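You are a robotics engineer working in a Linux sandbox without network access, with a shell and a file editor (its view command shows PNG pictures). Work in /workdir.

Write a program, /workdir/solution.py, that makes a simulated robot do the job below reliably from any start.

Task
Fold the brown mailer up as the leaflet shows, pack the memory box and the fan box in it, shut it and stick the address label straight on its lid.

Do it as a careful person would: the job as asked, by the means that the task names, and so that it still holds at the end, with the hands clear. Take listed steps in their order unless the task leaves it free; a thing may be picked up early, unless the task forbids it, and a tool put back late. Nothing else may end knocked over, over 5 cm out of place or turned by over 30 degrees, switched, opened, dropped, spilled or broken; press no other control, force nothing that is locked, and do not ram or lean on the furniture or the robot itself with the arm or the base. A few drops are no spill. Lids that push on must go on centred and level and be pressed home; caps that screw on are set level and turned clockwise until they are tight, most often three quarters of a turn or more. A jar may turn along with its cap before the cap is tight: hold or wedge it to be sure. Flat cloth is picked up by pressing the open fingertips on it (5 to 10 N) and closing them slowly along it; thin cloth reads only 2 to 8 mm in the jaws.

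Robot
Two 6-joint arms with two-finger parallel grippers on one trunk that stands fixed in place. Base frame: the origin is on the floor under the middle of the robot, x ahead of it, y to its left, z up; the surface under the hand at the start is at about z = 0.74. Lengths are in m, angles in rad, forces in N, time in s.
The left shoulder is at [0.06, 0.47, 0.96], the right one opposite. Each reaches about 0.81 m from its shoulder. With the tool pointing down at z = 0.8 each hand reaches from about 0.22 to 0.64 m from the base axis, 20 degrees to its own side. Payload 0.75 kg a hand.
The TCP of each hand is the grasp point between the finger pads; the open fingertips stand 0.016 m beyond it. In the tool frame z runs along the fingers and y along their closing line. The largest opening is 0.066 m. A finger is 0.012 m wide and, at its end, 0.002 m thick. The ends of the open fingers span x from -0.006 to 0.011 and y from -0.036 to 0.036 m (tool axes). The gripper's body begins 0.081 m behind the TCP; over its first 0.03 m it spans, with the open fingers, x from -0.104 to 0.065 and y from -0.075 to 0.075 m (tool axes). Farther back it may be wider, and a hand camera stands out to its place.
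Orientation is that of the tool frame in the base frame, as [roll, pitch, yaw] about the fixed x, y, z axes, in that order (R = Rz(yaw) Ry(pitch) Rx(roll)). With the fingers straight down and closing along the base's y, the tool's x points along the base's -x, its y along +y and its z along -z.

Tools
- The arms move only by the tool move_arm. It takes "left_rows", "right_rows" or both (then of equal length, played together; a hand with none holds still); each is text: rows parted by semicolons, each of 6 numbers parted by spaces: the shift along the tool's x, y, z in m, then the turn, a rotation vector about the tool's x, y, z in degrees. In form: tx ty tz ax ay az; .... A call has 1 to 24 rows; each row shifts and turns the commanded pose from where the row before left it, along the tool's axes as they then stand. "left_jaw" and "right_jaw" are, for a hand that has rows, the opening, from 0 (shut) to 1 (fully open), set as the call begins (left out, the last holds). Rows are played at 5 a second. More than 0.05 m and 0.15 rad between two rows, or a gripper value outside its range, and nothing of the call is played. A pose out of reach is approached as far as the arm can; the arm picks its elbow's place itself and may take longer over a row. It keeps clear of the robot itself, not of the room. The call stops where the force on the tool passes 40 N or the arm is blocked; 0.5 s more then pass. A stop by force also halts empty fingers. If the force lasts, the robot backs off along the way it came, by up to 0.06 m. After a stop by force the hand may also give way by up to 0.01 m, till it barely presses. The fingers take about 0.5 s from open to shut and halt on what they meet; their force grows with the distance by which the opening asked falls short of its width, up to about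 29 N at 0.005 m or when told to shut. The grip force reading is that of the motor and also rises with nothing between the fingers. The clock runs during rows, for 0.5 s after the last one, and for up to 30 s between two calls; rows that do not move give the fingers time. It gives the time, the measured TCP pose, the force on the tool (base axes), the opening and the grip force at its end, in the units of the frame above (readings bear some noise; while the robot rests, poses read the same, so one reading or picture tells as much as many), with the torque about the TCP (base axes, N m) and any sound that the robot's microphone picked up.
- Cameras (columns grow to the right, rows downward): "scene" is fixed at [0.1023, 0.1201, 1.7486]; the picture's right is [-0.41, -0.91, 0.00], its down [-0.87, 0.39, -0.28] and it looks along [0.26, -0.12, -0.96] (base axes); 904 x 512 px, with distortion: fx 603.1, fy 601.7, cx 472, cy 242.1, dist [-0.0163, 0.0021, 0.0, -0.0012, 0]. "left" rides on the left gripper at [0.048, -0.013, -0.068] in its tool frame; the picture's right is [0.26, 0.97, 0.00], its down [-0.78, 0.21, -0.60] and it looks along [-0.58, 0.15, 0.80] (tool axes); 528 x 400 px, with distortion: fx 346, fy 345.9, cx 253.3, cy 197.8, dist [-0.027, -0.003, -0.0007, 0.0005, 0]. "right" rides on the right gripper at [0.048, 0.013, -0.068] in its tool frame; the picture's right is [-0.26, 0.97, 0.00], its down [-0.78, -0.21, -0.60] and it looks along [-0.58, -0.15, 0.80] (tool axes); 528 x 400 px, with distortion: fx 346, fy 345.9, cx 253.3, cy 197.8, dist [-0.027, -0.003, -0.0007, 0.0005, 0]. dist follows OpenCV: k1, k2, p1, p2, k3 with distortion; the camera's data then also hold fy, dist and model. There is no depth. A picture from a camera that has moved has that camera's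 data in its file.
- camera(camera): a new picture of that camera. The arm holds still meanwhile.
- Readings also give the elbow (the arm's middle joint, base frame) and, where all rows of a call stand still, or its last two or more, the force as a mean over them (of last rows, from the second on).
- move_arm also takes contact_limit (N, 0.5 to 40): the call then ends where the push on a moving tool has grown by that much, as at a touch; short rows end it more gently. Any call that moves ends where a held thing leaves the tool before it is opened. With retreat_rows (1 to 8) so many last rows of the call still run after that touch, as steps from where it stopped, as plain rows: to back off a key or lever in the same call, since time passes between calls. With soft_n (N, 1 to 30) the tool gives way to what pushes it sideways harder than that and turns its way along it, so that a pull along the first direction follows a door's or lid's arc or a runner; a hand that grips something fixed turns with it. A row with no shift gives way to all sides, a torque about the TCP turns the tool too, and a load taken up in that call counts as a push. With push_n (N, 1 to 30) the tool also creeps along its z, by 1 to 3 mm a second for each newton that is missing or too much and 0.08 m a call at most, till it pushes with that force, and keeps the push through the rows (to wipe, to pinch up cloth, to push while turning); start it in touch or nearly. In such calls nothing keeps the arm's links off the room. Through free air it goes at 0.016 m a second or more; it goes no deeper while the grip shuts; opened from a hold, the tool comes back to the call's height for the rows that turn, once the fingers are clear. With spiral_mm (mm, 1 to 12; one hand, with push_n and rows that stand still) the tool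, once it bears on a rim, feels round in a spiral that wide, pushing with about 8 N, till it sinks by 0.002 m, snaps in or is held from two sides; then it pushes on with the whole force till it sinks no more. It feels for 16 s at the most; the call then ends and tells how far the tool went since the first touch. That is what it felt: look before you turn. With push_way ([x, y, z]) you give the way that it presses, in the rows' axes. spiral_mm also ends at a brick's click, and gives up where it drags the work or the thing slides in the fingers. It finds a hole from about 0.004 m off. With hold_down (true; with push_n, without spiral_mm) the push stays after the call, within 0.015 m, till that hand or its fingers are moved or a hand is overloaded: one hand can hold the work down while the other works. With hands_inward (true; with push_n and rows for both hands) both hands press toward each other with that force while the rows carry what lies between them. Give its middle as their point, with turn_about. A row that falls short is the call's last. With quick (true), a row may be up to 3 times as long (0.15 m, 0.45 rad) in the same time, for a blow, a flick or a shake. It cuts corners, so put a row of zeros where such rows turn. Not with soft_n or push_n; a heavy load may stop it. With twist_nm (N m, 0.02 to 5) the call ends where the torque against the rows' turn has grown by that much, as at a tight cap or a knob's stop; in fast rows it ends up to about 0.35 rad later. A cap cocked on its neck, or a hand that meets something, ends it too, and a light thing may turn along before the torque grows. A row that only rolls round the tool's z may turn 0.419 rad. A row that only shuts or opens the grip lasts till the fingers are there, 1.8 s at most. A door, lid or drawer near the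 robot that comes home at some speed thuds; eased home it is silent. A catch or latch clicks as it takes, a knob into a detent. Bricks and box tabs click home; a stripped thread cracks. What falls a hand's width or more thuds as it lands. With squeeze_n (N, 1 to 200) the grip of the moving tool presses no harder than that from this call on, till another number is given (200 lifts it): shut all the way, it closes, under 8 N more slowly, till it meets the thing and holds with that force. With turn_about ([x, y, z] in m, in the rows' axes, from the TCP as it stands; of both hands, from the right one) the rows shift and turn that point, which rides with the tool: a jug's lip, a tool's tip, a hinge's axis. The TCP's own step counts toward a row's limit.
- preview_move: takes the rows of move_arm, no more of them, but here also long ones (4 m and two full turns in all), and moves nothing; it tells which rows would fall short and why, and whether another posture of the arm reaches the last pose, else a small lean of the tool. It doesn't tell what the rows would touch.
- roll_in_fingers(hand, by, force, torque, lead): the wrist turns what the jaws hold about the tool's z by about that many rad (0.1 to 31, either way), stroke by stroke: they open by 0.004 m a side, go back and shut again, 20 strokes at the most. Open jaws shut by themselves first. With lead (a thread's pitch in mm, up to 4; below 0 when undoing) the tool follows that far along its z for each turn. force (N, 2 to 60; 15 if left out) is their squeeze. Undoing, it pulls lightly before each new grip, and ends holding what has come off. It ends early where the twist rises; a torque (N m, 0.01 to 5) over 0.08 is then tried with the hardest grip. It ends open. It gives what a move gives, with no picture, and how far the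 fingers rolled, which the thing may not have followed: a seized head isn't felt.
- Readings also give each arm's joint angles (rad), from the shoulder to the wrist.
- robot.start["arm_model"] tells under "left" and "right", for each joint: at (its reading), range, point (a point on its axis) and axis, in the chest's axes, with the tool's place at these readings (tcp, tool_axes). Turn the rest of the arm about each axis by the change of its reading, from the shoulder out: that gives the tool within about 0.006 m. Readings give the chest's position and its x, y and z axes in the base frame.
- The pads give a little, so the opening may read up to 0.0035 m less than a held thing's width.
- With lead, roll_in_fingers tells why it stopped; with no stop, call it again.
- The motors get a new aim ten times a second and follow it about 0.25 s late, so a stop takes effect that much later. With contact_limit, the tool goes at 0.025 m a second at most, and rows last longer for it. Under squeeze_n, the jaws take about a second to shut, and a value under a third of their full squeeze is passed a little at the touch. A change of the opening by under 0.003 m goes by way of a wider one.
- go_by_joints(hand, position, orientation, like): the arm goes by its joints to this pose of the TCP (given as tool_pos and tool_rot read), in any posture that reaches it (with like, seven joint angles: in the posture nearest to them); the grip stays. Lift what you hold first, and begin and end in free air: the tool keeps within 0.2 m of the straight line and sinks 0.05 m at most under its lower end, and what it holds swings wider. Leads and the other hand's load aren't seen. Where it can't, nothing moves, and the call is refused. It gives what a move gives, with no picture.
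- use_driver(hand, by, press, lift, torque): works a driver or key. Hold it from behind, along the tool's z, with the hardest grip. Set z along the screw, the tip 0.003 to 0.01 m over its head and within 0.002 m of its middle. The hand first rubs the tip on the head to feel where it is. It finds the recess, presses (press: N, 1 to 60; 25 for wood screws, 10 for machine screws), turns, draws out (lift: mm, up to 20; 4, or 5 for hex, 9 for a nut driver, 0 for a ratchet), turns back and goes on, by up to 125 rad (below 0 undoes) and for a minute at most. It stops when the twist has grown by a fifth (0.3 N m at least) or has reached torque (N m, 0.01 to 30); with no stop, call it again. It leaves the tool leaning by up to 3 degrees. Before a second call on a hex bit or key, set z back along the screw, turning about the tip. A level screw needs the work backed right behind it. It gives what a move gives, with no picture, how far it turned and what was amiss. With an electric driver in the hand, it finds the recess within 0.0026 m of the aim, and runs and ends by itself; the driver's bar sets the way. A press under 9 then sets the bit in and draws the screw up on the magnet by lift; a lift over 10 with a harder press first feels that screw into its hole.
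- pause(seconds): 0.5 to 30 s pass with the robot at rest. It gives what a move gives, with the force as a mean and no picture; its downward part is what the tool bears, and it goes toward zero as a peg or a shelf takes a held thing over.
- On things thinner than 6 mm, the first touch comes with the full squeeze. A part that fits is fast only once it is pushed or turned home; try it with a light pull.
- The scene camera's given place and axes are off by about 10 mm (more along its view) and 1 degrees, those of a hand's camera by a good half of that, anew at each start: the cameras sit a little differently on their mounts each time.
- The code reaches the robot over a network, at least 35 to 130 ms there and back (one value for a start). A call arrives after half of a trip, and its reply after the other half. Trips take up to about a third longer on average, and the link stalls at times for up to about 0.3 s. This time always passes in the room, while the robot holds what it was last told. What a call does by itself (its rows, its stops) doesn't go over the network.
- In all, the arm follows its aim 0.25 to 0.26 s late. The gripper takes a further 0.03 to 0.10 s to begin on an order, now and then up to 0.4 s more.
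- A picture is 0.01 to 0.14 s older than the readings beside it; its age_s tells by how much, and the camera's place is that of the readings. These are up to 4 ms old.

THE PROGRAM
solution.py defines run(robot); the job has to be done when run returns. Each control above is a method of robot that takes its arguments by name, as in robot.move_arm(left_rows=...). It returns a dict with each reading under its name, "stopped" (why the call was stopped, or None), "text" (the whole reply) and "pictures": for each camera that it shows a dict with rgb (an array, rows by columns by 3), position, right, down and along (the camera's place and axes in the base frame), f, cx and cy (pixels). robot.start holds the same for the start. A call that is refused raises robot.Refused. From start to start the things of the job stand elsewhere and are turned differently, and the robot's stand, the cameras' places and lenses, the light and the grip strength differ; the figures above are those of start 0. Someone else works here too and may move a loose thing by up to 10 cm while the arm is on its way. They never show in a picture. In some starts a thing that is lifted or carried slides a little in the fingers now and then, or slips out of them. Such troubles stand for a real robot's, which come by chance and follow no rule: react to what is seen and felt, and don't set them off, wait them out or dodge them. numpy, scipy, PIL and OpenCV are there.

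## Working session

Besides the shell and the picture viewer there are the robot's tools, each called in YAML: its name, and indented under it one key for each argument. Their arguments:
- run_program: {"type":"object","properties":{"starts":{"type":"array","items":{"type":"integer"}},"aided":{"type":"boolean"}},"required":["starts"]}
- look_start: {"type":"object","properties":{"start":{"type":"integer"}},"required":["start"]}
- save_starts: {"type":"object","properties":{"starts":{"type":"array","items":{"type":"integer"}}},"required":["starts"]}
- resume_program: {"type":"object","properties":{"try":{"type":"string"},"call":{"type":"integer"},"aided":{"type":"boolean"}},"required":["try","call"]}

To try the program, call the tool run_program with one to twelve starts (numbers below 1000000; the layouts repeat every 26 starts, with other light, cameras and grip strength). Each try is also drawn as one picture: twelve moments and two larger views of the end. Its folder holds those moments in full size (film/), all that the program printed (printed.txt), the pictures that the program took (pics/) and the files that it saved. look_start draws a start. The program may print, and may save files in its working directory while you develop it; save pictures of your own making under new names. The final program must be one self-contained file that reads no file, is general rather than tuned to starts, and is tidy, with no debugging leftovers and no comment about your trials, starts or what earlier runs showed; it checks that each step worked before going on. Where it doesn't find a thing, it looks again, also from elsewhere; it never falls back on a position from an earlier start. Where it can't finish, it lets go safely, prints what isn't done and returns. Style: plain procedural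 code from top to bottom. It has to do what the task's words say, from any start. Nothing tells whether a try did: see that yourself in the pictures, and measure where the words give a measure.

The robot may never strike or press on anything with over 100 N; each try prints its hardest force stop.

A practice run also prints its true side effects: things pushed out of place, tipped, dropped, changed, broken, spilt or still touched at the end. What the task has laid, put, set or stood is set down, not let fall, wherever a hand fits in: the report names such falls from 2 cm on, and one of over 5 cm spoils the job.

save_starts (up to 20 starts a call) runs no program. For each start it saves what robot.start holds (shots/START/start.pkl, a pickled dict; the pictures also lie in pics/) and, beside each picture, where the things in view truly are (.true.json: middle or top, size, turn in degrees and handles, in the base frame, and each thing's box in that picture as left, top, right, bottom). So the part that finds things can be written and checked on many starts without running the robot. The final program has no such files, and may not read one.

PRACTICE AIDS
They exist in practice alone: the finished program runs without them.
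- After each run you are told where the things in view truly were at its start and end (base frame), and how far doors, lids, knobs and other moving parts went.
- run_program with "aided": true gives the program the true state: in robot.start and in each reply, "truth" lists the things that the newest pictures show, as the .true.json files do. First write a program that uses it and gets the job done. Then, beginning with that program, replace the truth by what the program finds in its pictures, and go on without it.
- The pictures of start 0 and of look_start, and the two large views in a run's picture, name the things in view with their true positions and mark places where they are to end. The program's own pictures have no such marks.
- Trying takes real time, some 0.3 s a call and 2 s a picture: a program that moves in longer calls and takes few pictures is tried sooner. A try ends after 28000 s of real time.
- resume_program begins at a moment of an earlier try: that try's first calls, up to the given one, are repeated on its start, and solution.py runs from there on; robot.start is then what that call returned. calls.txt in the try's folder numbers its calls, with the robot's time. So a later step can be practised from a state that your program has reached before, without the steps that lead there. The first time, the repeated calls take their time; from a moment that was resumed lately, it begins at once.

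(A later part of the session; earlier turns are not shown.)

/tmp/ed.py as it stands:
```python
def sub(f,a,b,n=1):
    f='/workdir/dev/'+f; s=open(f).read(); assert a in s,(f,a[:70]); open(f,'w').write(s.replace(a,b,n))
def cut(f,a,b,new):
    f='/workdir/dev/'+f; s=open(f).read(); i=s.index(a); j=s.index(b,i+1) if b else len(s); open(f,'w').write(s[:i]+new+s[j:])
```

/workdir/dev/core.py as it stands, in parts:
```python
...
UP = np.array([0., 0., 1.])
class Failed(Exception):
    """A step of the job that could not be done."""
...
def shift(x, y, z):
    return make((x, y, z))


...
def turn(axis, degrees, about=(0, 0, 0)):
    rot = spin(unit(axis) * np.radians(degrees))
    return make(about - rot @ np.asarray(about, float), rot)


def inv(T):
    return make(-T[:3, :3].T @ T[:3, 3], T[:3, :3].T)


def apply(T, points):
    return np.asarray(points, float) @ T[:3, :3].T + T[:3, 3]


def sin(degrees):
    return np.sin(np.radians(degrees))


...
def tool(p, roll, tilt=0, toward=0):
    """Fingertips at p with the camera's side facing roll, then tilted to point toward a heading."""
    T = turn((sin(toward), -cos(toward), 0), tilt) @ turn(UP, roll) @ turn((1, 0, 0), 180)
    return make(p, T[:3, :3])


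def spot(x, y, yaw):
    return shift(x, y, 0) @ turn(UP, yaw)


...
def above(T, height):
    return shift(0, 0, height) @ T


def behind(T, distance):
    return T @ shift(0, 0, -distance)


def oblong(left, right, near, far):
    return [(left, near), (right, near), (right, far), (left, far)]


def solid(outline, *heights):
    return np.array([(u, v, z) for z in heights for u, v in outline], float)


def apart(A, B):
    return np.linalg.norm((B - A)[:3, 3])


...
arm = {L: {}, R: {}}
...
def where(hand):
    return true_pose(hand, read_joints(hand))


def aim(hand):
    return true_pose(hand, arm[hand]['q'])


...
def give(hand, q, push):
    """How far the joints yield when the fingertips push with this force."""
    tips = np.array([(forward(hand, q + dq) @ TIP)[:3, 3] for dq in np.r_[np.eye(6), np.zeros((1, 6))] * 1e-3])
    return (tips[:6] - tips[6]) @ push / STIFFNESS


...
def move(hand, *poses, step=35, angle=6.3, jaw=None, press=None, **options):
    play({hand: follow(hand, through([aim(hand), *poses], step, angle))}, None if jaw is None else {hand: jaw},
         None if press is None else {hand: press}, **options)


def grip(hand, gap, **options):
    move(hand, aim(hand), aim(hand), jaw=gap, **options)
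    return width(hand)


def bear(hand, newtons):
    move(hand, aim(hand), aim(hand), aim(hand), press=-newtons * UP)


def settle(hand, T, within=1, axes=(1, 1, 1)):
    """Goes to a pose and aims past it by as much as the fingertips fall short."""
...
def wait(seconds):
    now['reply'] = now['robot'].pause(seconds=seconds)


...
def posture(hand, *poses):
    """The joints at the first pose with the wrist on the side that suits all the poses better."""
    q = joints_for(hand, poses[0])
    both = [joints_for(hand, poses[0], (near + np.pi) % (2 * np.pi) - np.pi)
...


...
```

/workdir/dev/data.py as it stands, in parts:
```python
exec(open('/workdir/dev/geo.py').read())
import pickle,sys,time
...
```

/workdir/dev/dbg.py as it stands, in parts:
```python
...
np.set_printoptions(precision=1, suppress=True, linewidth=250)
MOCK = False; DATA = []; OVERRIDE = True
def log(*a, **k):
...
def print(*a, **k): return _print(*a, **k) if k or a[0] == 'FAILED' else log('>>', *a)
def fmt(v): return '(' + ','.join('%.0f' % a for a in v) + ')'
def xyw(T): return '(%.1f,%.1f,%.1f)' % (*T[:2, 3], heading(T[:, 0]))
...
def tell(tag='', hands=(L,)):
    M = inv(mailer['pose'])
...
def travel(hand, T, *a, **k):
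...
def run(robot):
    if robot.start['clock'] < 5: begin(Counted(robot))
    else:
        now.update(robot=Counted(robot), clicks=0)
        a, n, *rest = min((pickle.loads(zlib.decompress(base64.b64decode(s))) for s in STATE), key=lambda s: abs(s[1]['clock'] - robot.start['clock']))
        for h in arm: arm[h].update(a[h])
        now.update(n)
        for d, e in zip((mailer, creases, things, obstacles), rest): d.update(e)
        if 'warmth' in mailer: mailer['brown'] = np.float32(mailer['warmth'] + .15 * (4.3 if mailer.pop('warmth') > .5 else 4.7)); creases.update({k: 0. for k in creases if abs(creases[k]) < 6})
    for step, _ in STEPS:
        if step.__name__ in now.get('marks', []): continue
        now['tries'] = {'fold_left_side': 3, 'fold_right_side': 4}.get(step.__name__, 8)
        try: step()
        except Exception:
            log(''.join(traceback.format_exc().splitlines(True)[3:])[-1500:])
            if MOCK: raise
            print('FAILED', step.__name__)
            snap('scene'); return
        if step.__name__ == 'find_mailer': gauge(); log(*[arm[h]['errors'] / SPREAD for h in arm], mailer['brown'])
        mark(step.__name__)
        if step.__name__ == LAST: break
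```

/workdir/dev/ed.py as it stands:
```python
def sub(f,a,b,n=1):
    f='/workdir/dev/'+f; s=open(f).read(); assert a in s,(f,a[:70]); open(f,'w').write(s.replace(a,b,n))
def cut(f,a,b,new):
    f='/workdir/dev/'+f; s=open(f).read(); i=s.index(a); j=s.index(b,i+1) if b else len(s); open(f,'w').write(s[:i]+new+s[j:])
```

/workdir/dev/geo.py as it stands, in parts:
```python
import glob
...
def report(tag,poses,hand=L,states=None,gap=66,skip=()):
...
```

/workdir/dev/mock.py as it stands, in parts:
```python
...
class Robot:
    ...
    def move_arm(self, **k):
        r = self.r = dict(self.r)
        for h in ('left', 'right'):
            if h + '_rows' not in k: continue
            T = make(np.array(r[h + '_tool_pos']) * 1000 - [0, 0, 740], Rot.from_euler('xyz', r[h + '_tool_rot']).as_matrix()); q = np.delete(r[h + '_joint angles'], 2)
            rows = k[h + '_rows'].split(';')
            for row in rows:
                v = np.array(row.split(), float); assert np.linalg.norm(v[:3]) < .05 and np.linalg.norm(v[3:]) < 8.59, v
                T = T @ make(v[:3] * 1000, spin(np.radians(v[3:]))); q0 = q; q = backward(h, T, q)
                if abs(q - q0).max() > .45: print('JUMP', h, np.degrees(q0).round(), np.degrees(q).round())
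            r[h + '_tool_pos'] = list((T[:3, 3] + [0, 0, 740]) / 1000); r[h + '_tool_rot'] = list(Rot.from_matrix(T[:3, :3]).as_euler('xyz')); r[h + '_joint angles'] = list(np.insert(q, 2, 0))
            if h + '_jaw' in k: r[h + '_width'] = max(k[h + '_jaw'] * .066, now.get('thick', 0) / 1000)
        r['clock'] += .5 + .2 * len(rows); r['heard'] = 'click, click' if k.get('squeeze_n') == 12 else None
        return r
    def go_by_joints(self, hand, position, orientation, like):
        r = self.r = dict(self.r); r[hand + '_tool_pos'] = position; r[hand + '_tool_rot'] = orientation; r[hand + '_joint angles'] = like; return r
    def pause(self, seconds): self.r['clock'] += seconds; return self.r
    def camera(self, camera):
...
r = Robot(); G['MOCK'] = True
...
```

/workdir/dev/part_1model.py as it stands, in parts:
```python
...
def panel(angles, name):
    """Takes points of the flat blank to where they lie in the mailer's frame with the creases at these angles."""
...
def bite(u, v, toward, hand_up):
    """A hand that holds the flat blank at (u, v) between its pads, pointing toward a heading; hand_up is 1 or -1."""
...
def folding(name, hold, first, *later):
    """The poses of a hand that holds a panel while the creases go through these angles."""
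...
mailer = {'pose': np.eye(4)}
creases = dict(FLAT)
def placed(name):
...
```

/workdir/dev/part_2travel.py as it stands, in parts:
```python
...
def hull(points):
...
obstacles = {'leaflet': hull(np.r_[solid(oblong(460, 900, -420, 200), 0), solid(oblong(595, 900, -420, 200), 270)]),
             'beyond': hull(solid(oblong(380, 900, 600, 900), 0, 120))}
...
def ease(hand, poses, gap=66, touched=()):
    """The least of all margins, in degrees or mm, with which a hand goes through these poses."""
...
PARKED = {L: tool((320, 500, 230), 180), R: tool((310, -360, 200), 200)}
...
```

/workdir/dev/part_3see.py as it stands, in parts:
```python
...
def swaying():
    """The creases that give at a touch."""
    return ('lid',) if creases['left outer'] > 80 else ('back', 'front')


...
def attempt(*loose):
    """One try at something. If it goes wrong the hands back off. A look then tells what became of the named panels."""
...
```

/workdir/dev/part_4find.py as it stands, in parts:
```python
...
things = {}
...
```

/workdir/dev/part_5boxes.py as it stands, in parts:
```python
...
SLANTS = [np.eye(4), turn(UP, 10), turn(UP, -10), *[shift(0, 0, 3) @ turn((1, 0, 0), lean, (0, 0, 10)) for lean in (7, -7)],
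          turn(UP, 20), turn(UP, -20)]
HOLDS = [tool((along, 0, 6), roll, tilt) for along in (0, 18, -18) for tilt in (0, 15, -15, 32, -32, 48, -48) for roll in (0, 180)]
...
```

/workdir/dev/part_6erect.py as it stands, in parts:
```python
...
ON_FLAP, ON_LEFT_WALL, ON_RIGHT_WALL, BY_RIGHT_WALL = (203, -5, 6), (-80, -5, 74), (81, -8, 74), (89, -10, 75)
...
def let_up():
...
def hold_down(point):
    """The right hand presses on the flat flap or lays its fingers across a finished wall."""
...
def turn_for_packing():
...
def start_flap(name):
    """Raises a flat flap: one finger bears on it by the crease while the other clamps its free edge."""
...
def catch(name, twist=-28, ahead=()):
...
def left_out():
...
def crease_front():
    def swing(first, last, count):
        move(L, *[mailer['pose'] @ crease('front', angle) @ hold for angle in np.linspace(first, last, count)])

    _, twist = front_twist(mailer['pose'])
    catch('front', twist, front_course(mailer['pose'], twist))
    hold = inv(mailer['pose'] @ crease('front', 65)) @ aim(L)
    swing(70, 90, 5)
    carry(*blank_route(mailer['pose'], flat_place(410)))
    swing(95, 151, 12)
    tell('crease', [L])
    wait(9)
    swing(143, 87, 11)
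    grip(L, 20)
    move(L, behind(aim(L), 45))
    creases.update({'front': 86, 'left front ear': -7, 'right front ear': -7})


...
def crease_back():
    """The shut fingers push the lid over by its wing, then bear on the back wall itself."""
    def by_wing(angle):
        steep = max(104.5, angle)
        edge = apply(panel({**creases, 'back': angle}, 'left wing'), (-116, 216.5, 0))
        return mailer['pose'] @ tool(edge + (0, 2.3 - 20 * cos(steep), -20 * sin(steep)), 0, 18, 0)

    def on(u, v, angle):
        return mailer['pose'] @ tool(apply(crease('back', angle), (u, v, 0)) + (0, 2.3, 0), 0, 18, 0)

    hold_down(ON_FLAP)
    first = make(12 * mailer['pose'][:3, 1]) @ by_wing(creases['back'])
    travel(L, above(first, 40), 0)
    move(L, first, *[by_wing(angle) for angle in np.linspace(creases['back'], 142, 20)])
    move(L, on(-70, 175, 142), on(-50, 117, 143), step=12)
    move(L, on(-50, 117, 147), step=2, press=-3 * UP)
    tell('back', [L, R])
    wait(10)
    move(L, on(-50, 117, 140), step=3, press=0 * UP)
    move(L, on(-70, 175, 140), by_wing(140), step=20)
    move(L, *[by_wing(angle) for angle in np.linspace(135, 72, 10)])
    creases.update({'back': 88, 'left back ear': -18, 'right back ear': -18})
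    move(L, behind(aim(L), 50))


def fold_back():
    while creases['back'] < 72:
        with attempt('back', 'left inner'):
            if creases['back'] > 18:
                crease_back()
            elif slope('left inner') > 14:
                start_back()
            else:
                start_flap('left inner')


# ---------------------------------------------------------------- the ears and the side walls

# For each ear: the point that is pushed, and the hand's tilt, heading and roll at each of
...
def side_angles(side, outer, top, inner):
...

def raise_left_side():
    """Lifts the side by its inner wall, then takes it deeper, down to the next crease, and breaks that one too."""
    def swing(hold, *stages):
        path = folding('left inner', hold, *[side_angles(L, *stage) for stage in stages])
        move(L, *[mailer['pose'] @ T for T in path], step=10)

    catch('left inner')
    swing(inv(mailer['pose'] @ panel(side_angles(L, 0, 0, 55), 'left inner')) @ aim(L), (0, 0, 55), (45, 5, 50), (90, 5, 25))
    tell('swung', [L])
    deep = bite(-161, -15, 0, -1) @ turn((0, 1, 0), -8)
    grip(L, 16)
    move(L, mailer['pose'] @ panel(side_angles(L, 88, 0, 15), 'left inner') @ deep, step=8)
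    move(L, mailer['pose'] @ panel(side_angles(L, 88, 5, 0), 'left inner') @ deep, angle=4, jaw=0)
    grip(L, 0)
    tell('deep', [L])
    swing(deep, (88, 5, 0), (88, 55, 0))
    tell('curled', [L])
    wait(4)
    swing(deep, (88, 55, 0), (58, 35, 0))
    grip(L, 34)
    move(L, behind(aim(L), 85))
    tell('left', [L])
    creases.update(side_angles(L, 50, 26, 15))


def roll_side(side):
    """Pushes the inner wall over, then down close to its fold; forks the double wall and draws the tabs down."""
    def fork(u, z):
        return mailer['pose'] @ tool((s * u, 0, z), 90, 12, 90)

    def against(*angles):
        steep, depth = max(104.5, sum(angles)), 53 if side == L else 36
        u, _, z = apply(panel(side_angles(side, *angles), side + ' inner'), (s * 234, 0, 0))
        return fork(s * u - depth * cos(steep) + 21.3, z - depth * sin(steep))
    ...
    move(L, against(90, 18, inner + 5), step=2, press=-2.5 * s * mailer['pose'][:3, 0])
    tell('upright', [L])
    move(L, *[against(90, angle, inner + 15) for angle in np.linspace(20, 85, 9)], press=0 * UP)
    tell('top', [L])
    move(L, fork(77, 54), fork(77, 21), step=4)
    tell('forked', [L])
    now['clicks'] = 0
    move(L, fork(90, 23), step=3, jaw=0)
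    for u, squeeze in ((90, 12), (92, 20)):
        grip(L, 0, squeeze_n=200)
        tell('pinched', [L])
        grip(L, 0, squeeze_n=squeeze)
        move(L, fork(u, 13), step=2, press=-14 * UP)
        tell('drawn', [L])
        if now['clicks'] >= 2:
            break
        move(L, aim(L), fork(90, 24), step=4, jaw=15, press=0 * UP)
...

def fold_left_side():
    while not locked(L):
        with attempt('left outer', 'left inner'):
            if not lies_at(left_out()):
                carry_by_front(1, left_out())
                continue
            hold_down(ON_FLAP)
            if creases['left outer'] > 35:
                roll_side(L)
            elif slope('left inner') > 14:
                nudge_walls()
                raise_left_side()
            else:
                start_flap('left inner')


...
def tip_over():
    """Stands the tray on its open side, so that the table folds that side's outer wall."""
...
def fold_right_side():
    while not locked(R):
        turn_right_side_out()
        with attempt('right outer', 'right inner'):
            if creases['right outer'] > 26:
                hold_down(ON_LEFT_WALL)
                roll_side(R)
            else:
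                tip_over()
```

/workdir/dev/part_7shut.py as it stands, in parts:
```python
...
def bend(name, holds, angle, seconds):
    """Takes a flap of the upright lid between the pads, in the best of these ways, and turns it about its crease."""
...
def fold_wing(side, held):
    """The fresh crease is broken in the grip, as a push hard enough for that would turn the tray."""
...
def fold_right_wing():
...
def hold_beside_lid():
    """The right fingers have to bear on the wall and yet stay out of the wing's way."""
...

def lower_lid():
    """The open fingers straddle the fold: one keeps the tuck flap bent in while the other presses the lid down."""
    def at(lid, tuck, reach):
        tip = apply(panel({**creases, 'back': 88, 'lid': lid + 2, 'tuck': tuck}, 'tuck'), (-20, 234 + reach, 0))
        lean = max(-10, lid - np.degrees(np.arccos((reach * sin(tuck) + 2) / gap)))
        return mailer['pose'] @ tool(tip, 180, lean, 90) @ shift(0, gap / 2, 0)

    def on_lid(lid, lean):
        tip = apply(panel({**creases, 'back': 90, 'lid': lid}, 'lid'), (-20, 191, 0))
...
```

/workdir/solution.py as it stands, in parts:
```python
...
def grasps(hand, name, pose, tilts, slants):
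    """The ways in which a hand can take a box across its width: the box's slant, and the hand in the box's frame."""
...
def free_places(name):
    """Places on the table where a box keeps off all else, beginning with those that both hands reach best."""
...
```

```bash
cd /workdir/dev; python3 - <<'E'
from ed import *
sub('part_6erect.py',"""                start_flap('left inner')


def fold_right_ears""","""                start_flap('left inner')
    square_up(L)


def fold_right_ears""")
sub('part_6erect.py',"def fold_left_side():","""def square_up(side):
    creases.update({**side_angles(side, 90, 93, 87), side + ' front ear': 90, side + ' back ear': 90, 'front': 86})


def fold_left_side():""")
cut('part_6erect.py',"        with attempt('right outer', 'right inner'):",None,"""        with attempt('right outer', 'right inner', 'right wing'):
            if creases['right outer'] > 26:
                hold_down(ON_LEFT_WALL)
                roll_side(R)
            else:
                tip_over()
    square_up(R)
""")
cut('part_7shut.py',"def lower_lid():",None,'''FORK = 50


def on_tuck(lid, tuck, reach):
    tip = apply(panel({**creases, 'back': 88, 'lid': lid + 2, 'tuck': tuck}, 'tuck'), (-20, 234 + reach, 0))
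    lean = max(-10, lid - np.degrees(np.arccos((reach * sin(tuck) + 2) / FORK)))
    return mailer['pose'] @ tool(tip, 180, lean, 90) @ shift(0, FORK / 2, 0)


def on_lid(lid, lean):
    tip = apply(panel({**creases, 'back': 90, 'lid': lid}, 'lid'), (-20, 191, 0))
    return mailer['pose'] @ tool(tip, 180, lean, 90) @ shift(0, -FORK / 2, 0)


def lid_angle():
    return creases['lid'] + creases['back'] - 90


def lower_lid():
    """The open fingers straddle the fold: one keeps the tuck flap bent in while the other presses the lid down."""
    stages = np.maximum([(-20, creases['tuck'] - 8, 33), (10, 75, 33), (16, 92, 36), (28, 104, 42), (45, 112, 42),
                         (55, 113, 42), (65, 109, 42)], (lid_angle(), 0, 0))
    travel(L, above(on_tuck(*stages[0]), 30), FORK, [on_tuck(*stage) for stage in stages])
    for first, last in zip(stages, stages[1:]):
        move(L, *[on_tuck(*stage) for stage in np.linspace(first, last, 6)], step=12)
        if apart(where(L), on_tuck(*last)) > 17:
            raise Failed('the lid sticks')
        if last[0] > 40:
            settle(L, on_tuck(*last), 3)
        tell(fmt(last), [L])
    move(L, on_lid(68, 14), step=3, angle=3)
    tell('on lid', [L])


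def press_lid():
    move(L, on_lid(80, 0), on_lid(91, -10), step=3, angle=3)
    bear(L, 8)
    tell('down', [L])
    wait(8)
    let_up()
    move(L, above(aim(L), 40), step=5, press=0 * UP)
    creases.update(SHUT)


def is_shut():
    return lid_angle() > 74


def shut():
    while not is_shut():
        if lid_angle() < 25:
            fold_right_wing()
            turn_for_packing()
        if creases['left wing'] < 88:
            fold_wing(L, ON_RIGHT_WALL)
        elif creases['tuck'] < 45 and lid_angle() < 25:
            with attempt('tuck'):
                hold_down(ON_RIGHT_WALL)
                bend('tuck', [bite(-56, 277, toward, up) for toward in (-20, -32, -45) for up in (1, -1)], 100, 7)
        else:
            with attempt('lid', 'tuck'):
                if lid_angle() < 62:
                    hold_beside_lid()
                    lower_lid()
                else:
                    travel(L, above(on_lid(62, 14), 15), FORK)
                press_lid()
    creases.update(SHUT)
''')
sub('part_7shut.py',"FORK = 50\n","FORK = 50\nSHUT = dict.fromkeys(('back', 'lid', 'tuck', 'left wing', 'right wing'), 90.)\n")
sub('mock.py',"def go_by_joints(self, hand, position, orientation, like):\n","def go_by_joints(self, hand, position, orientation, like):\n        if like[5] * self.r[hand + '_joint angles'][5] < 0: told['flip'] = told.get('flip', '') + ' %s%.0f' % (inspect.stack()[5].function[:7], np.degrees(like[3]))\n")
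sub('dbg.py',"now['tries'] = {'fold_left_side': 3, 'fold_right_side': 4}.get(step.__name__, 8)","now['tries'] = {'fold_left_side': 4, 'fold_right_side': 5}.get(step.__name__, 10)")
E
cd ..; dev/b -; time dev/m all F
```

```text
01:08:21
1  867/ 11 {SWEPT fold_front: {leaflet: 5}, drag: 96, flip:  hold_do122 push_ro132 nudge_w95 park107 hold_do77 park77 hold_do77 park77 hold_do88 bend97 lower_l117 park92 peel_la152 park101, sets: rm lm rf lf }
0  881/ 13 {sets: rf rm lm rf lf , drag: 67, flip:  push_ro134 nudge_w99 hold_do77 park77 hold_do77 park77 hold_do88 bend97 lower_l117 park92 lay_lab82 park115}
3  862/ 13 {drag: 67, flip:  push_ro134 nudge_w99 hold_do77 park77 hold_do77 park77 hold_do88 bend97 lower_l117 park92 peel_la143 park101, sets: rm lm rf lf }
2  858/ 20 {flip:  catch148 push_ro134 nudge_w99 hold_do77 park77 hold_do77 park77 hold_do88 bend97 lower_l117 park92 peel_la125 park101, SWEPT crease_front: {memory box: 0}, SWEPT start_back: {memory box: 0}, SWEPT carry_by_front: {memory box: 8}, SWEPT turn_right_side_out: {memory box: -2}, SWEPT tip_over: {memory box: -2}, sets: lm lm rf lf }
4  861/ 12 {sets: rf rm rm lm lf , SWEPT fold_front: {leaflet: 8}, drag: 192, flip:  push_ro134 nudge_w99 hold_do77 park77 hold_do77 park77 hold_do88 bend97 lower_l117 park92 peel_la130 park101}
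5  849/ 11 {drag: 128, flip:  hold_do122 push_ro132 nudge_w95 park107 hold_do77 park77 hold_do77 park77 hold_do104 bend97 lower_l117 park92 peel_la147 park115, sets: rm lm rf lf , r:take_box<bring_box: {feeder: 2}}
6  847/ 12 {sets: rm lm rf lf , drag: 26, flip:  hold_do122 push_ro132 nudge_w95 park107 hold_do77 park77 hold_do77 park77 hold_do88 bend97 lower_l117 park92 peel_la129 park101}
7  837/ 12 {sets: lm lm rf lf , flip:  push_ro134 nudge_w99 hold_do77 park77 hold_do77 park77 hold_do88 bend97 lower_l117 park92 peel_la136 park101}
8  827/ 12 {sets: lm lm rf lf , flip:  push_ro134 nudge_w99 hold_do77 park77 hold_do77 park77 hold_do88 park92 peel_la141 park115}
9  854/ 12 {sets: lf rm lm lf , drag: 42, flip:  push_ro134 nudge_w99 hold_do77 park77 hold_do77 park77 hold_do104 bend97 lower_l117 park92 lay_lab112 park101, r:take_box<bring_box: {feeder: 1}}
10  831/ 11 {sets: rm rf lm lf , drag: 23, flip:  push_ro134 nudge_w99 hold_do77 park77 hold_do77 park77 hold_do88 bend97 lower_l117 park92 peel_la132 park101}
11  832/ 11 {sets: lm lm lf , drag: 44, flip:  push_ro134 nudge_w99 hold_do77 park77 hold_do77 park77 hold_do88 bend97 lower_l117 park92 lay_lab104 park101}
12  878/ 12 {drag: 143, flip:  push_ro134 nudge_w99 hold_do77 park77 hold_do77 park77 hold_do88 bend97 lower_l117 park92 lay_lab90 park115, sets: rm lm rf lf }
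13  816/ 11 {drag: 103, flip:  push_ro134 nudge_w99 hold_do77 park77 hold_do77 park77 hold_do88 park92 peel_la141 park101, sets: lm rf lf }
14  852/ 12 {SWEPT fold_front: {leaflet: 5}, drag: 110, flip:  hold_do122 push_ro132 nudge_w95 park107 hold_do77 park77 hold_do77 park77 hold_do88 bend97 lower_l117 park92 lay_lab122 park101, sets: rm lm rf lf }
15  820/ 12 {sets: rm lm rf lf , drag: 71, flip:  push_ro134 nudge_w99 hold_do77 park77 hold_do77 park77 hold_do88 park92 peel_la136 park115}
16  848/ 13 {sets: lm rf rm lm lf , flip:  push_ro134 nudge_w99 hold_do77 park77 hold_do77 park77 hold_do88 bend97 lower_l117 park92 peel_la122 park101}
17  817/ 11 {flip:  push_ro134 nudge_w99 hold_do77 park77 hold_do77 park77 hold_do104 park92 lay_lab123 park101, sets: lm rf lf }
18  841/ 11 {sets: rm lm rf lf , drag: 31, flip:  push_ro134 nudge_w99 hold_do77 park77 hold_do77 park77 hold_do88 park92 peel_la137 park115}
19  812/ 11 {flip:  push_ro134 nudge_w99 hold_do77 park77 hold_do77 park77 hold_do88 bend97 lower_l117 park92 peel_la136 park101, sets: lm rf lf }
20  857/ 12 {drag: 90, flip:  hold_do122 push_ro132 nudge_w95 park107 hold_do77 park77 hold_do77 park77 hold_do88 bend97 lower_l117 park92 peel_la146 park100, sets: rm lm rf lf }
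21  812/ 10 {sets: lm lm lf , drag: 78, flip:  push_ro134 nudge_w99 hold_do77 park77 hold_do77 park77 hold_do88 bend97 lower_l117 park92 peel_la132 park103}
23  808/ 11 {drag: 43, flip:  push_ro134 nudge_w99 hold_do77 park77 hold_do77 park77 hold_do104 bend97 lower_l117 park92 peel_la131 park101, sets: rm lm lf }
22  843/ 12 {sets: rm lm rf lf , drag: 9, flip:  push_ro134 nudge_w99 hold_do77 park77 hold_do77 park77 hold_do104 bend97 lower_l117 park92 peel_la145 park101}
24  839/ 12 {sets: rm lm rf lf , flip:  push_ro134 nudge_w99 hold_do77 park77 hold_do77 park77 hold_do104 bend97 lower_l117 park92 peel_la134 park101}
25  841/ 12 {drag: 30, flip:  hold_do122 push_ro132 nudge_w95 park107 hold_do77 park77 hold_do77 park77 hold_do104 park92 peel_la143 park101, sets: rm lm rf lf }
real	2m39.464s
user	5m11.009s
sys	0m2.741s
```

```bash
cd /workdir; grep -v '^  #[0-9]* \(held\|seen\)' /tmp/m2/log.txt | head -8 | cut -c1-150; cat > /tmp/x.py <<'E'
n='memory box'; print(xyw(things[n]),xyw(things['leaflet']),xyw(mailer['pose']),xyw(things['fan box']))
for h in arm:
    best=[]
    for i,sl in enumerate(SLANTS):
        for along in (0,18,-18,30,-30):
          for tilt in (0,15,-15,23,-23,32,-32,40,-40,48,-48,58,-58):
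            for roll in (0,180):
                T=things[n]@sl@tool((along,0,6),roll,tilt); best.append((round(ease(h,[behind(T,45),T],66,[n,'other arm'])),i,along,tilt,roll,posture(h,T)[4]>0))
    print(h,sorted(best)[::-1][:12])
E
dev/b make_room; dev/m 2 F X
```

```text
table 1.00 (585.0,220.0,0.0)
[0. 0. 0. 0. 0. 0. 0. 0. 0. 0. 0. 0. 0. 0. 0. 0. 0.] [0. 0. 0. 0. 0. 0. 0. 0. 0. 0. 0. 0. 0. 0. 0. 0. 0.] 1.1557523
MARK find_mailer 7 clock 5 cpu 0 pics 1
MARK find_things 17 clock 14 cpu 1 pics 4
MARK make_room 22 clock 23 cpu 9 pics 5
  #27 slid tips z -0.3 6.6 l(-35,-90,3)e(0,0,0)F(-0,1,0)w66.0
  #29 pressed tips z 0.0 2.5 l(-35,-90,1)e(0,0,0)F(-0,1,0)w66.0
  #30 pinched tips z 0.3 2.2 l(-35,-90,1)e(0,0,0)F(-0,1,0)w50.0
01:11:07
2  23/ 10 {}
(490.0,183.0,59.0) (635.0,-30.0,-90.0) (467.0,465.0,-115.0) (455.0,36.0,28.0)
left [(26, 4, 30, 0, 180, np.True_), (26, 4, 30, 0, 0, np.True_), (26, 4, 18, 0, 180, np.True_), (26, 4, 18, 0, 0, np.True_), (26, 4, 0, 0, 180, np.True_), (26, 4, 0, 0, 0, np.True_), (26, 4, -18, 0, 180, np.True_), (26, 4, -18, 0, 0, np.True_), (26, 4, -30, 0, 180, np.True_), (26, 4, -30, 0, 0, np.True_), (25, 5, 30, -15, 180, np.True_), (25, 5, 30, -15, 0, np.True_)]
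right [(-102, 4, -30, 58, 180, np.True_), (-102, 3, -30, 58, 0, np.True_), (-103, 3, -30, 58, 180, np.True_), (-103, 2, -30, 58, 0, np.True_), (-103, 0, -30, 58, 180, np.True_), (-104, 2, -30, 58, 180, np.True_), (-105, 1, -30, 58, 0, np.True_), (-107, 1, -30, 58, 180, np.True_), (-109, 3, -18, 58, 0, np.True_), (-110, 6, -30, 58, 0, np.True_), (-110, 4, -18, 58, 180, np.True_), (-111, 2, -18, 58, 0, np.True_)]
```

```bash
cd /workdir; cat > /tmp/x.py <<'E'
n='memory box'; P=list(islice(free_places(n),600)); print(len(P),[xyw(p) for p in P[::25]])
print([(xyw(p)) for p in P if any(grasps(L,n,p,HOLDS,SLANTS[:1]))][:60])
E
dev/m 2 F X | cut -c1-400;  cp runs/065_start52/solution.py solution.py; sed -i "s/^LAST = .*/LAST='make_room'/" solution.py; dev/m 2 F
```

```text
2  23/ 9 {}
108 ['(355.0,120.0,90.0)', '(445.0,150.0,30.0)', '(520.0,135.0,120.0)', '(550.0,120.0,120.0)', '(565.0,-120.0,90.0)']
['(355.0,120.0,90.0)', '(355.0,135.0,90.0)', '(385.0,120.0,60.0)', '(370.0,135.0,90.0)', '(355.0,150.0,90.0)', '(385.0,135.0,60.0)', '(385.0,135.0,120.0)', '(415.0,105.0,30.0)', '(415.0,120.0,30.0)', '(385.0,150.0,120.0)', '(415.0,135.0,60.0)', '(415.0,135.0,30.0)', '(415.0,135.0,0.0)', '(430.0,120.0,30.0)', '(415.0,150.0,30.0)', '(415.0,150.0,0.0)', '(430.0,135.0,30.0)', '(430.0,135.0,0.0)', '(44
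2  22/ 5 {}
```

```bash
cd /workdir; dev/b fold_left_side 065_start59:fold_left_ears 065_start62:fold_left_ears; dev/m "7 10" F P
```

```text
01:15:41
7  311/ 5 {sets: lm , flip:  push_ro134 nudge_w99}
10  332/ 5 {sets: rm rf , drag: 23, flip:  push_ro134 nudge_w99}runs/065_start59/state_fold_left_ears.pkl clock 480.1 ['240', '480.1', 's']
runs/065_start62/state_fold_left_ears.pkl clock 548.0 ['271', '548.0', 's']
```

```bash
cd /workdir; cat > /tmp/q.py <<'E'
exec(open('/workdir/dev/geo.py').read())
arm[R]['q']=posture(R,PARKED[R])
creases.update({'front':88,'back':91,'left front ear':86,'left back ear':86,'left inner':28})
for ty,tx in ((70,485),(104,485)):
    things['table']=spot(tx,ty,0); obstacles['beyond']=hull(apply(things['table'], solid(oblong(-80, 300, 545, 800), 0, 125))); obstacles.pop('leaflet',0)
    M=mailer['pose']=left_out(); deep=bite(-161, -15, 0, -1) @ turn((0, 1, 0), -8)
    S=[side_angles(L,*a) for a in ((88,0,15),(88,5,0),(88,30,0),(88,55,0),(58,35,0))]
    report('deep',[M@panel(s,'left inner')@deep for s in S],states=S,gap=3,skip=('left inner','left outer','left top'))
    by_wing = [tool((-128, v, 138), 0, 28, 25) @ shift(0, 33, 0) for v in (108, 57)]
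    for b in (76,90): report('nudge',[M@above(by_wing[0],42),M@above(by_wing[0],20),M@by_wing[0]],states=[{'back':b}]*3)
    for b in (88,90,92,94): report('end',[M@by_wing[1]],states=[{'back':b}])
E
python3 /tmp/q.py
```

```text
deep  OK  [ 14.  19. 110. -66.  39. -17.] [ 43.  31. 115.  -1.  62.  56.] minq4 39
     {'lid': (0, 3), 'tuck': (0, 3), 'left front ear': (6, 3), 'left wing': (12, 4)}
nudge  OK  [ 5. 32. 74. 29. 71. 53.] [ 5. 34. 77. 30. 77. 56.] minq4 71
     {'left wing': (10, 2)}
nudge  OK  [ 5. 32. 74. 29. 71. 53.] [ 5. 34. 77. 30. 77. 56.] minq4 71
     {'left wing': (13, 2)}
end  OK  [ 2. 26. 91. 30. 68. 47.] [ 2. 26. 91. 30. 68. 47.] minq4 68
     {'left wing': (1, 0)}
end  OK  [ 2. 26. 91. 30. 68. 47.] [ 2. 26. 91. 30. 68. 47.] minq4 68
     {'left wing': (0, 0)}
end  OK  [ 2. 26. 91. 30. 68. 47.] [ 2. 26. 91. 30. 68. 47.] minq4 68
     {'left wing': (3, 0)}
end  OK  [ 2. 26. 91. 30. 68. 47.] [ 2. 26. 91. 30. 68. 47.] minq4 68
     {'left wing': (7, 0)}
deep  OK  [  9.  17. 114. -67.  37. -18.] [ 39.  30. 119.  -0.  61.  58.] minq4 37
     {'lid': (0, 3), 'tuck': (0, 3), 'left front ear': (6, 3), 'left wing': (12, 4)}
nudge  OK  [-0. 29. 79. 29. 70. 51.] [-0. 32. 82. 30. 76. 54.] minq4 70
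     {'left wing': (10, 2)}
nudge  OK  [-0. 29. 79. 29. 70. 51.] [-0. 32. 82. 30. 76. 54.] minq4 70
     {'left wing': (13, 2)}
end  OK  [-3. 24. 96. 31. 67. 46.] [-3. 24. 96. 31. 67. 46.] minq4 67
     {'left wing': (1, 0)}
end  OK  [-3. 24. 96. 31. 67. 46.] [-3. 24. 96. 31. 67. 46.] minq4 67
     {'left wing': (0, 0)}
end  OK  [-3. 24. 96. 31. 67. 46.] [-3. 24. 96. 31. 67. 46.] minq4 67
     {'left wing': (3, 0)}
end  OK  [-3. 24. 96. 31. 67. 46.] [-3. 24. 96. 31. 67. 46.] minq4 67
     {'left wing': (7, 0)}
```

```bash
cd /workdir/dev; python3 - <<'E'
from ed import *
sub('part_6erect.py',"@ turn((0, 1, 0), -8)","@ turn((0, 1, 0), -28)")
sub('part_6erect.py',"swing(deep, (88, 5, 0), (88, 55, 0))","swing(deep, (88, 5, 0), (88, 32, 0), (70, 58, 0))")
sub('part_6erect.py',"swing(deep, (88, 55, 0), (58, 35, 0))","swing(deep, (70, 58, 0), (55, 38, 0))")
E
sed -i 's/0), -8)/0), -28)/; s/(88,55,0)/(70,58,0)/; /nudge\|end/d' /tmp/q.py; python3 /tmp/q.py; cd ..; dev/b fold_left_side 065_start59:fold_left_ears 065_start62:fold_left_ears
```

```text
deep  OK  [  10.   13.  127.  -45.  -34. -107.] [ 32.  20. 132.  92.  12.  30.] minq4 9
     {'left front ear': (6, 2), 'front': (11, 3)}
deep  OK  [   4.   11.  130.  -52.  -34. -103.] [ 28.  18. 136.  88.  12.  36.] minq4 8
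     {'left front ear': (6, 2), 'front': (11, 3)}
01:17:34runs/065_start59/state_fold_left_ears.pkl clock 480.1 ['240', '480.1', 's']
runs/065_start62/state_fold_left_ears.pkl clock 548.0 ['271', '548.0', 's']
```

```bash
cd /workdir/dev; python3 - <<'E'
from ed import *
cut('part_6erect.py',"def raise_left_side","def roll_side",'''def swing_left_side(hold, *stages):
    move(L, *[mailer['pose'] @ T for T in folding('left inner', hold, *[side_angles(L, *stage) for stage in stages])])


def raise_left_side():
    catch('left inner')
    hold = inv(mailer['pose'] @ panel(side_angles(L, 0, 0, 55), 'left inner')) @ aim(L)
    swing_left_side(hold, (0, 0, 55), (45, 5, 50), (93, 5, 30))
    tell('swung', [L])
    wait(7)
    swing_left_side(hold, (93, 5, 30), (58, 5, 33))
    grip(L, 24)
    move(L, behind(aim(L), 40))
    tell('left', [L])
    creases.update(side_angles(L, 50, 2, 28))


def curl_left_side():
    """The pads cover the inner wall's crease, which is broken already, so that the fresh one below it has to give."""
    hold, first = bite(-161, -5, 0, 1) @ turn((0, 1, 0), 10), [creases['left ' + part] for part in ('outer', 'top', 'inner')]
    T = placed('left inner') @ hold
    travel(L, behind(T, 90), 36)
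    move(L, T, step=15)
    move(L, mailer['pose'] @ panel(side_angles(L, 74, 2, 8), 'left inner') @ hold, step=6, jaw=0)
    grip(L, 0)
    tell('deep', [L])
    swing_left_side(hold, (74, 10, 0), (76, 62, 0))
    tell('curled', [L])
    wait(4)
    swing_left_side(hold, (76, 62, 0), (53, 40, 0))
    grip(L, 36)
    move(L, behind(aim(L), 85))
    tell('left', [L])
    creases.update(side_angles(L, 50, 30, 15))


''')
sub('part_6erect.py',"hold, first = bite(-161, -5, 0, 1) @ turn((0, 1, 0), 10), [creases['left ' + part] for part in ('outer', 'top', 'inner')]","hold = bite(-161, -5, 0, 1) @ turn((0, 1, 0), 10)")
sub('part_6erect.py',"""            if creases['left outer'] > 35:
                roll_side(L)
""","""            if creases['left top'] > 20:
                roll_side(L)
            elif creases['left outer'] > 30:
                curl_left_side()
""")
E
sed -i 's/deep=bite.*/deep=bite(-161, -5, 0, 1) @ turn((0, 1, 0), 10); print(deep[:3,:3]*100)/; s/in ((88,0,15).*))\]/in ((50,2,28),(74,10,0),(75,35,0),(76,62,0),(53,40,0))]/' /tmp/q.py; python3 /tmp/q.py; cd ..; dev/b fold_left_side 065_start59:fold_left_ears 065_start62:fold_left_ears; dev/m "7 10" F
```

```text
[[-17.   0.  98.]
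 [ 98.   0.  17.]
 [  0. 100.   0.]]
deep  BAD [  5.  20. 106. -67.  36. 142.] [ 39.  29. 116.  19.  54. 234.] minq4 36
     {'left wing': (12, 0), 'lid': (12, 1), 'left front ear': (11, 3)}
[[-17.   0.  98.]
 [ 98.   0.  17.]
 [  0. 100.   0.]]
deep  BAD [  0.  18. 110. -68.  34. 140.] [ 35.  27. 120.  20.  54. 236.] minq4 34
     {'left wing': (12, 0), 'lid': (12, 1), 'left front ear': (11, 3)}
01:17:54
7 Failed('it did not work in several tries') {sets: lm , flip:  push_ro134 nudge_w99, l:swing_left_side<curl_left_side: {q5: -63}} ['NOT ALLOWED left [458.3 391.5  66.8] [ 15.2  17.2 118.  -14.1  33.6 178.2]', '>> Trying again: the left arm does not reach']
10 Failed('it did not work in several tries') {sets: rm rf , drag: 23, flip:  push_ro134 nudge_w99, l:swing_left_side<curl_left_side: {q5: -63}} ['NOT ALLOWED left [458.3 391.5  66.8] [ 15.2  17.2 118.  -14.1  33.6 178.2]', '>> Trying again: the left arm does not reach']runs/065_start59/state_fold_left_ears.pkl clock 480.1 ['240', '480.1', 's']
runs/065_start62/state_fold_left_ears.pkl clock 548.0 ['271', '548.0', 's']
```

```bash
cd /workdir; cat > /tmp/q.py <<'E'
exec(open('/workdir/dev/geo.py').read())
arm[R]['q']=posture(R,PARKED[R])
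creases.update({'front':87,'back':91,'left front ear':86,'left back ear':86,'left inner':28})
things['table']=spot(485,70,0); obstacles['beyond']=hull(apply(things['table'], solid(oblong(-80, 300, 545, 800), 0, 125))); obstacles.pop('leaflet',0)
M=mailer['pose']=left_out()
for tw,v in ((14,-42),(16,-40),(18,-38),(20,-34),(20,-40)):
    deep=bite(-161, v, 0, -1) @ turn((0, 1, 0), -tw)
    S=[side_angles(L,*a) for a in ((50,2,28),(50,2,28),(74,10,0),(75,22,0),(75,35,0),(75,50,0),(73,62,0),(53,40,0))]
    P=[M@panel(s,'left inner')@deep for s in S]; P[0]=above(P[0],85)
    report(str((tw,v)),P,states=S,gap=3,skip=('left inner','left outer','left top'))
E
python3 /tmp/q.py
```

```text
(14, -42)  OK  [  2.  10. 112. -74.  27. -47.] [ 38.  23. 127.  25.  52.  61.] minq4 27
     {'tuck': (7, 6), 'left front ear': (7, 6), 'front': (5, 6), 'lid': (7, 6)}
(16, -40)  OK  [  2.  10. 113. -77.  25. -50.] [ 38.  22. 128.  28.  50.  64.] minq4 25
     {'tuck': (9, 3), 'left front ear': (6, 6), 'front': (6, 6), 'lid': (10, 6)}
(18, -38)  OK  [  2.   9. 114. -81.  22. -53.] [ 37.  22. 129.  32.  48.  67.] minq4 22
     {'tuck': (12, 3), 'left front ear': (6, 6), 'front': (6, 6), 'lid': (13, 6)}
(20, -34)  OK  [   2.    9.  115. -166.  -20.  -57.] [ 37.  22. 130.  35.  46. 146.] minq4 19
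     {'front': (7, 6), 'tuck': (13, 3), 'left front ear': (5, 6), 'lid': (14, 6)}
(20, -40)  OK  [   1.    8.  116. -166.  -20.  -58.] [ 37.  21. 132.  36.  46. 144.] minq4 19
     {'front': (7, 6), 'left front ear': (5, 6)}
```

```bash
cd /workdir/dev; python3 - <<'E'
from ed import *
sub('part_6erect.py',"bite(-161, -5, 0, 1) @ turn((0, 1, 0), 10)","bite(-161, -38, 0, -1) @ turn((0, 1, 0), -17)")
sub('part_6erect.py',"travel(L, behind(T, 90), 36)","travel(L, placed('left inner') @ shift(-92, 0, 0) @ hold, 36)")
sub('part_6erect.py',"(76, 62, 0)","(71, 62, 0)",2)
E
cd ..; dev/b fold_left_side 065_start59:fold_left_ears 065_start62:fold_left_ears; dev/m "7 10" F
```

```text
01:19:23
7  326/ 6 {sets: lm , flip:  push_ro134 nudge_w99}
10  347/ 6 {sets: rm rf , drag: 23, flip:  push_ro134 nudge_w99}runs/065_start59/state_fold_left_ears.pkl clock 480.1 ['240', '480.1', 's']
runs/065_start62/state_fold_left_ears.pkl clock 548.0 ['271', '548.0', 's']
```

resume_program:
  try: "065_start59"
  call: 240
  aided: true

```text
start 59: the program ran to its end; ended at 609 s after 59 calls; force stops 0; side effects: mailer right inner is still touched; picture: runs/066_start59/film.png
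truly, at the start (base frame, m): brown mailer middle [0.474, 0.371, 0.741], turned -47.0 degrees; memory box middle [0.388, 0.113, 0.748], turned -60.0 degrees; brown mailer inside top [0.476, 0.374, 0.743], turned -47.0 degrees; fan box middle [0.354, -0.069, 0.751], turned 174.0 degrees; address label middle [0.415, -0.206, 0.815], turned -98.0 degrees; brown mailer left outer wall middle [0.386, 0.464, 0.741], turned to -0.0 degrees (shut 90.0, open 0.0); brown mailer left front ear middle [0.33, 0.394, 0.741], turned to -0.0 degrees (shut 90.0, open 0.0); brown mailer left wall top middle [0.36, 0.491, 0.741], turned to 0.0 degrees (shut 90.0, open 0.0); brown mailer front wall middle [0.408, 0.31, 0.741], turned to 0.0 degrees (shut 90.0, open 0.0); brown mailer left back ear middle [0.459, 0.516, 0.741], turned to 0.0 degrees (shut 90.0, open 0.0); brown mailer back wall middle [0.539, 0.434, 0.741], turned to -0.0 degrees (shut 90.0, open 0.0); brown mailer left inner wall middle [0.335, 0.518, 0.741], turned to 0.0 degrees (shut 90.0, open 0.0); label feeder middle [0.44, -0.21, 0.777], turned -98.0 degrees; brown mailer right outer wall middle [0.561, 0.279, 0.741], turned to -0.0 degrees (shut 90.0, open 0.0); brown mailer right front ear middle [0.488, 0.227, 0.741], turned to -0.0 degrees (shut 90.0, open 0.0); brown mailer left lid wing middle [0.53, 0.573, 0.741], turned to 0.0 degrees (shut 90.0, open 0.0)
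truly, at the end (base frame, m): brown mailer middle [0.401, 0.291, 0.742], turned -116.0 degrees; memory box middle [0.37, 0.014, 0.748], turned 0.0 degrees; brown mailer inside top [0.405, 0.289, 0.743], turned -116.0 degrees; fan box middle [0.354, -0.069, 0.751], turned 174.0 degrees; address label middle [0.415, -0.206, 0.815], turned -98.0 degrees; brown mailer right inner wall middle [0.312, 0.11, 0.741], turned to 0.5 degrees (shut 90.0, open 0.0); brown mailer right wall top middle [0.328, 0.143, 0.741], turned to -0.0 degrees (shut 90.0, open 0.0); brown mailer right outer wall middle [0.345, 0.176, 0.742], turned to -0.6 degrees (shut 90.0, open 0.0); brown mailer right front ear middle [0.293, 0.216, 0.774], turned to -8.1 degrees (shut 90.0, open 0.0); brown mailer right back ear middle [0.407, 0.16, 0.774], turned to -7.8 degrees (shut 90.0, open 0.0); brown mailer right lid wing middle [0.416, 0.164, 0.864], turned to 0.4 degrees (shut 90.0, open 0.0); brown mailer front wall middle [0.347, 0.317, 0.775], turned to 83.7 degrees (shut 90.0, open 0.0); brown mailer back wall middle [0.455, 0.264, 0.776], turned to 83.7 degrees (shut 90.0, open 0.0); brown mailer lid middle [0.463, 0.26, 0.864], turned to 0.5 degrees (shut 90.0, open 0.0); brown mailer tuck flap middle [0.471, 0.257, 0.949], turned to 0.0 degrees (shut 90.0, open 0.0); brown mailer left inner wall middle [0.439, 0.368, 0.777], turned to 99.7 degrees (shut 90.0, open 0.0)
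truly, parts that move: brown mailer left outer wall turns from 90 (shut) to 0 (open) degrees: -0 at the start, -0.7 to 90.4 on the way, 89.6 at the end; brown mailer left front ear turns from 90 (shut) to 0 (open) degrees: -0 at the start, -21.1 to 141.7 on the way, 89.5 at the end; brown mailer left wall top turns from 90 (shut) to 0 (open) degrees: 0 at the start, -0.7 to 87.5 on the way, 79.6 at the end; brown mailer front wall turns from 90 (shut) to 0 (open) degrees: 0 at the start, 0 to 145.8 on the way, 83.7 at the end; brown mailer left back ear turns from 90 (shut) to 0 (open) degrees: 0 at the start, -20.2 to 143.2 on the way, 89.5 at the end; brown mailer back wall turns from 90 (shut) to 0 (open) degrees: -0 at the start, -0 to 145.1 on the way, 83.7 at the end; brown mailer left inner wall turns from 90 (shut) to 0 (open) degrees: 0 at the start, 0 to 111.1 on the way, 99.7 at the end; brown mailer right outer wall turns from 90 (shut) to 0 (open) degrees: -0 at the start, -1.1 to 1.5 on the way, -0.6 at the end
```

```bash
cd /workdir; cut -c1-170 runs/066_start59/log.txt
```

```text
  #250 caught l(-192,-12,39)e(-0,3,0)F(-5,4,-5)w1.6 f=86 b=85 lfe=84 lt=6 li=46
  #252 swung l(-65,-15,111)e(-5,0,2)F(-4,-5,2)w1.6 lfe=90 lbe=90 lo=90 li=32
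  #256 left l(-123,-33,144)e(-2,0,-0)F(-2,6,-2)w23.9 lfe=84 lbe=85 lo=50 lt=1 li=28
#262 look 0.81 0.9s moved (0.4,-0.9,0.4) err (-0.6,0.0,-0.4)t0 lo=49 li=30/28 
  #266 deep l(-117,-36,68)e(-4,2,1)F(-4,5,-2)w2.4 lo=70 lt=7 li=11
  #267 curled l(-117,-36,68)e(-1,2,2)F(-1,-2,5)w2.1 lt=55
  #271 left l(-131,-64,136)e(-1,-1,-1)F(1,-0,-4)w36.0 lo=50 lt=30 li=20
#277 look 0.82 1.8s moved (0.0,-0.3,0.0) err (-0.6,-0.2,-0.4)t0 lo=48 li=23 
  #280 upright l(-98,1,87)e(6,1,1)F(-2,4,-3)w37.7 lfe=89 lbe=89 lo=88 li=25
  #281 top l(-96,2,67)e(-0,2,2)F(1,-0,7)w38.1 f=83 lo=85 lt=74 li=46
  #282 forked l(-76,2,22)e(1,2,1)F(-1,1,4)w38.1 lo=89 lt=88 li=63
  #284 pinched l(-89,1,23)e(1,1,-0)F(3,-4,0)w8.4 lt=69 li=111
  #286 drawn l(-90,2,15)e(0,2,2)F(1,2,16)w9.1 lt=80 li=101
  #288 pinched l(-90,1,25)e(-0,1,1)F(1,-1,0)w8.3
  !! 290 {'heard': 'click, click'}
  #290 drawn l(-90,2,19)e(2,2,6)F(3,-5,24)w8.6
#298 look 0.79 0.9s moved (-0.0,-0.4,0.1) err (0.3,-0.2,-0.3)t0 lo=90 li=90/100 
MARK fold_left_side 299 clock 609 cpu 6 pics 49
```

```bash
cd /workdir/dev; python3 - <<'E'
from ed import *
sub('part_6erect.py',"((90, 12), (92, 20))","((91, 15), (92, 20), (92, 24))")
sub('dbg.py',"OVERRIDE = True","OVERRIDE = False")
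E
cd ..; dev/b -; dev/m "1 16"
```

```text
01:39:27
1 Failed('it did not work in several tries') {SWEPT fold_front: {leaflet: 5}, drag: 96, flip:  hold_do122 push_ro130 view_fr91} []
16 Failed('it did not work in several tries') {sets: lm rf , flip:  push_ro131 view_fr102} []
```

```bash
cd /workdir; sed -i "s/k.get('squeeze_n') == 12/k.get('squeeze_n') == 15/; s/        if like\[5\] \* self/        if 'W' in sys.argv and like[5] * self/" dev/mock.py; dev/m "1 16"
```

```text
1  1112/ 15 {SWEPT fold_front: {leaflet: 5}, drag: 96, sets: rm lm rf lf }
16  1115/ 16 {sets: lm rf rm lm lf }
```

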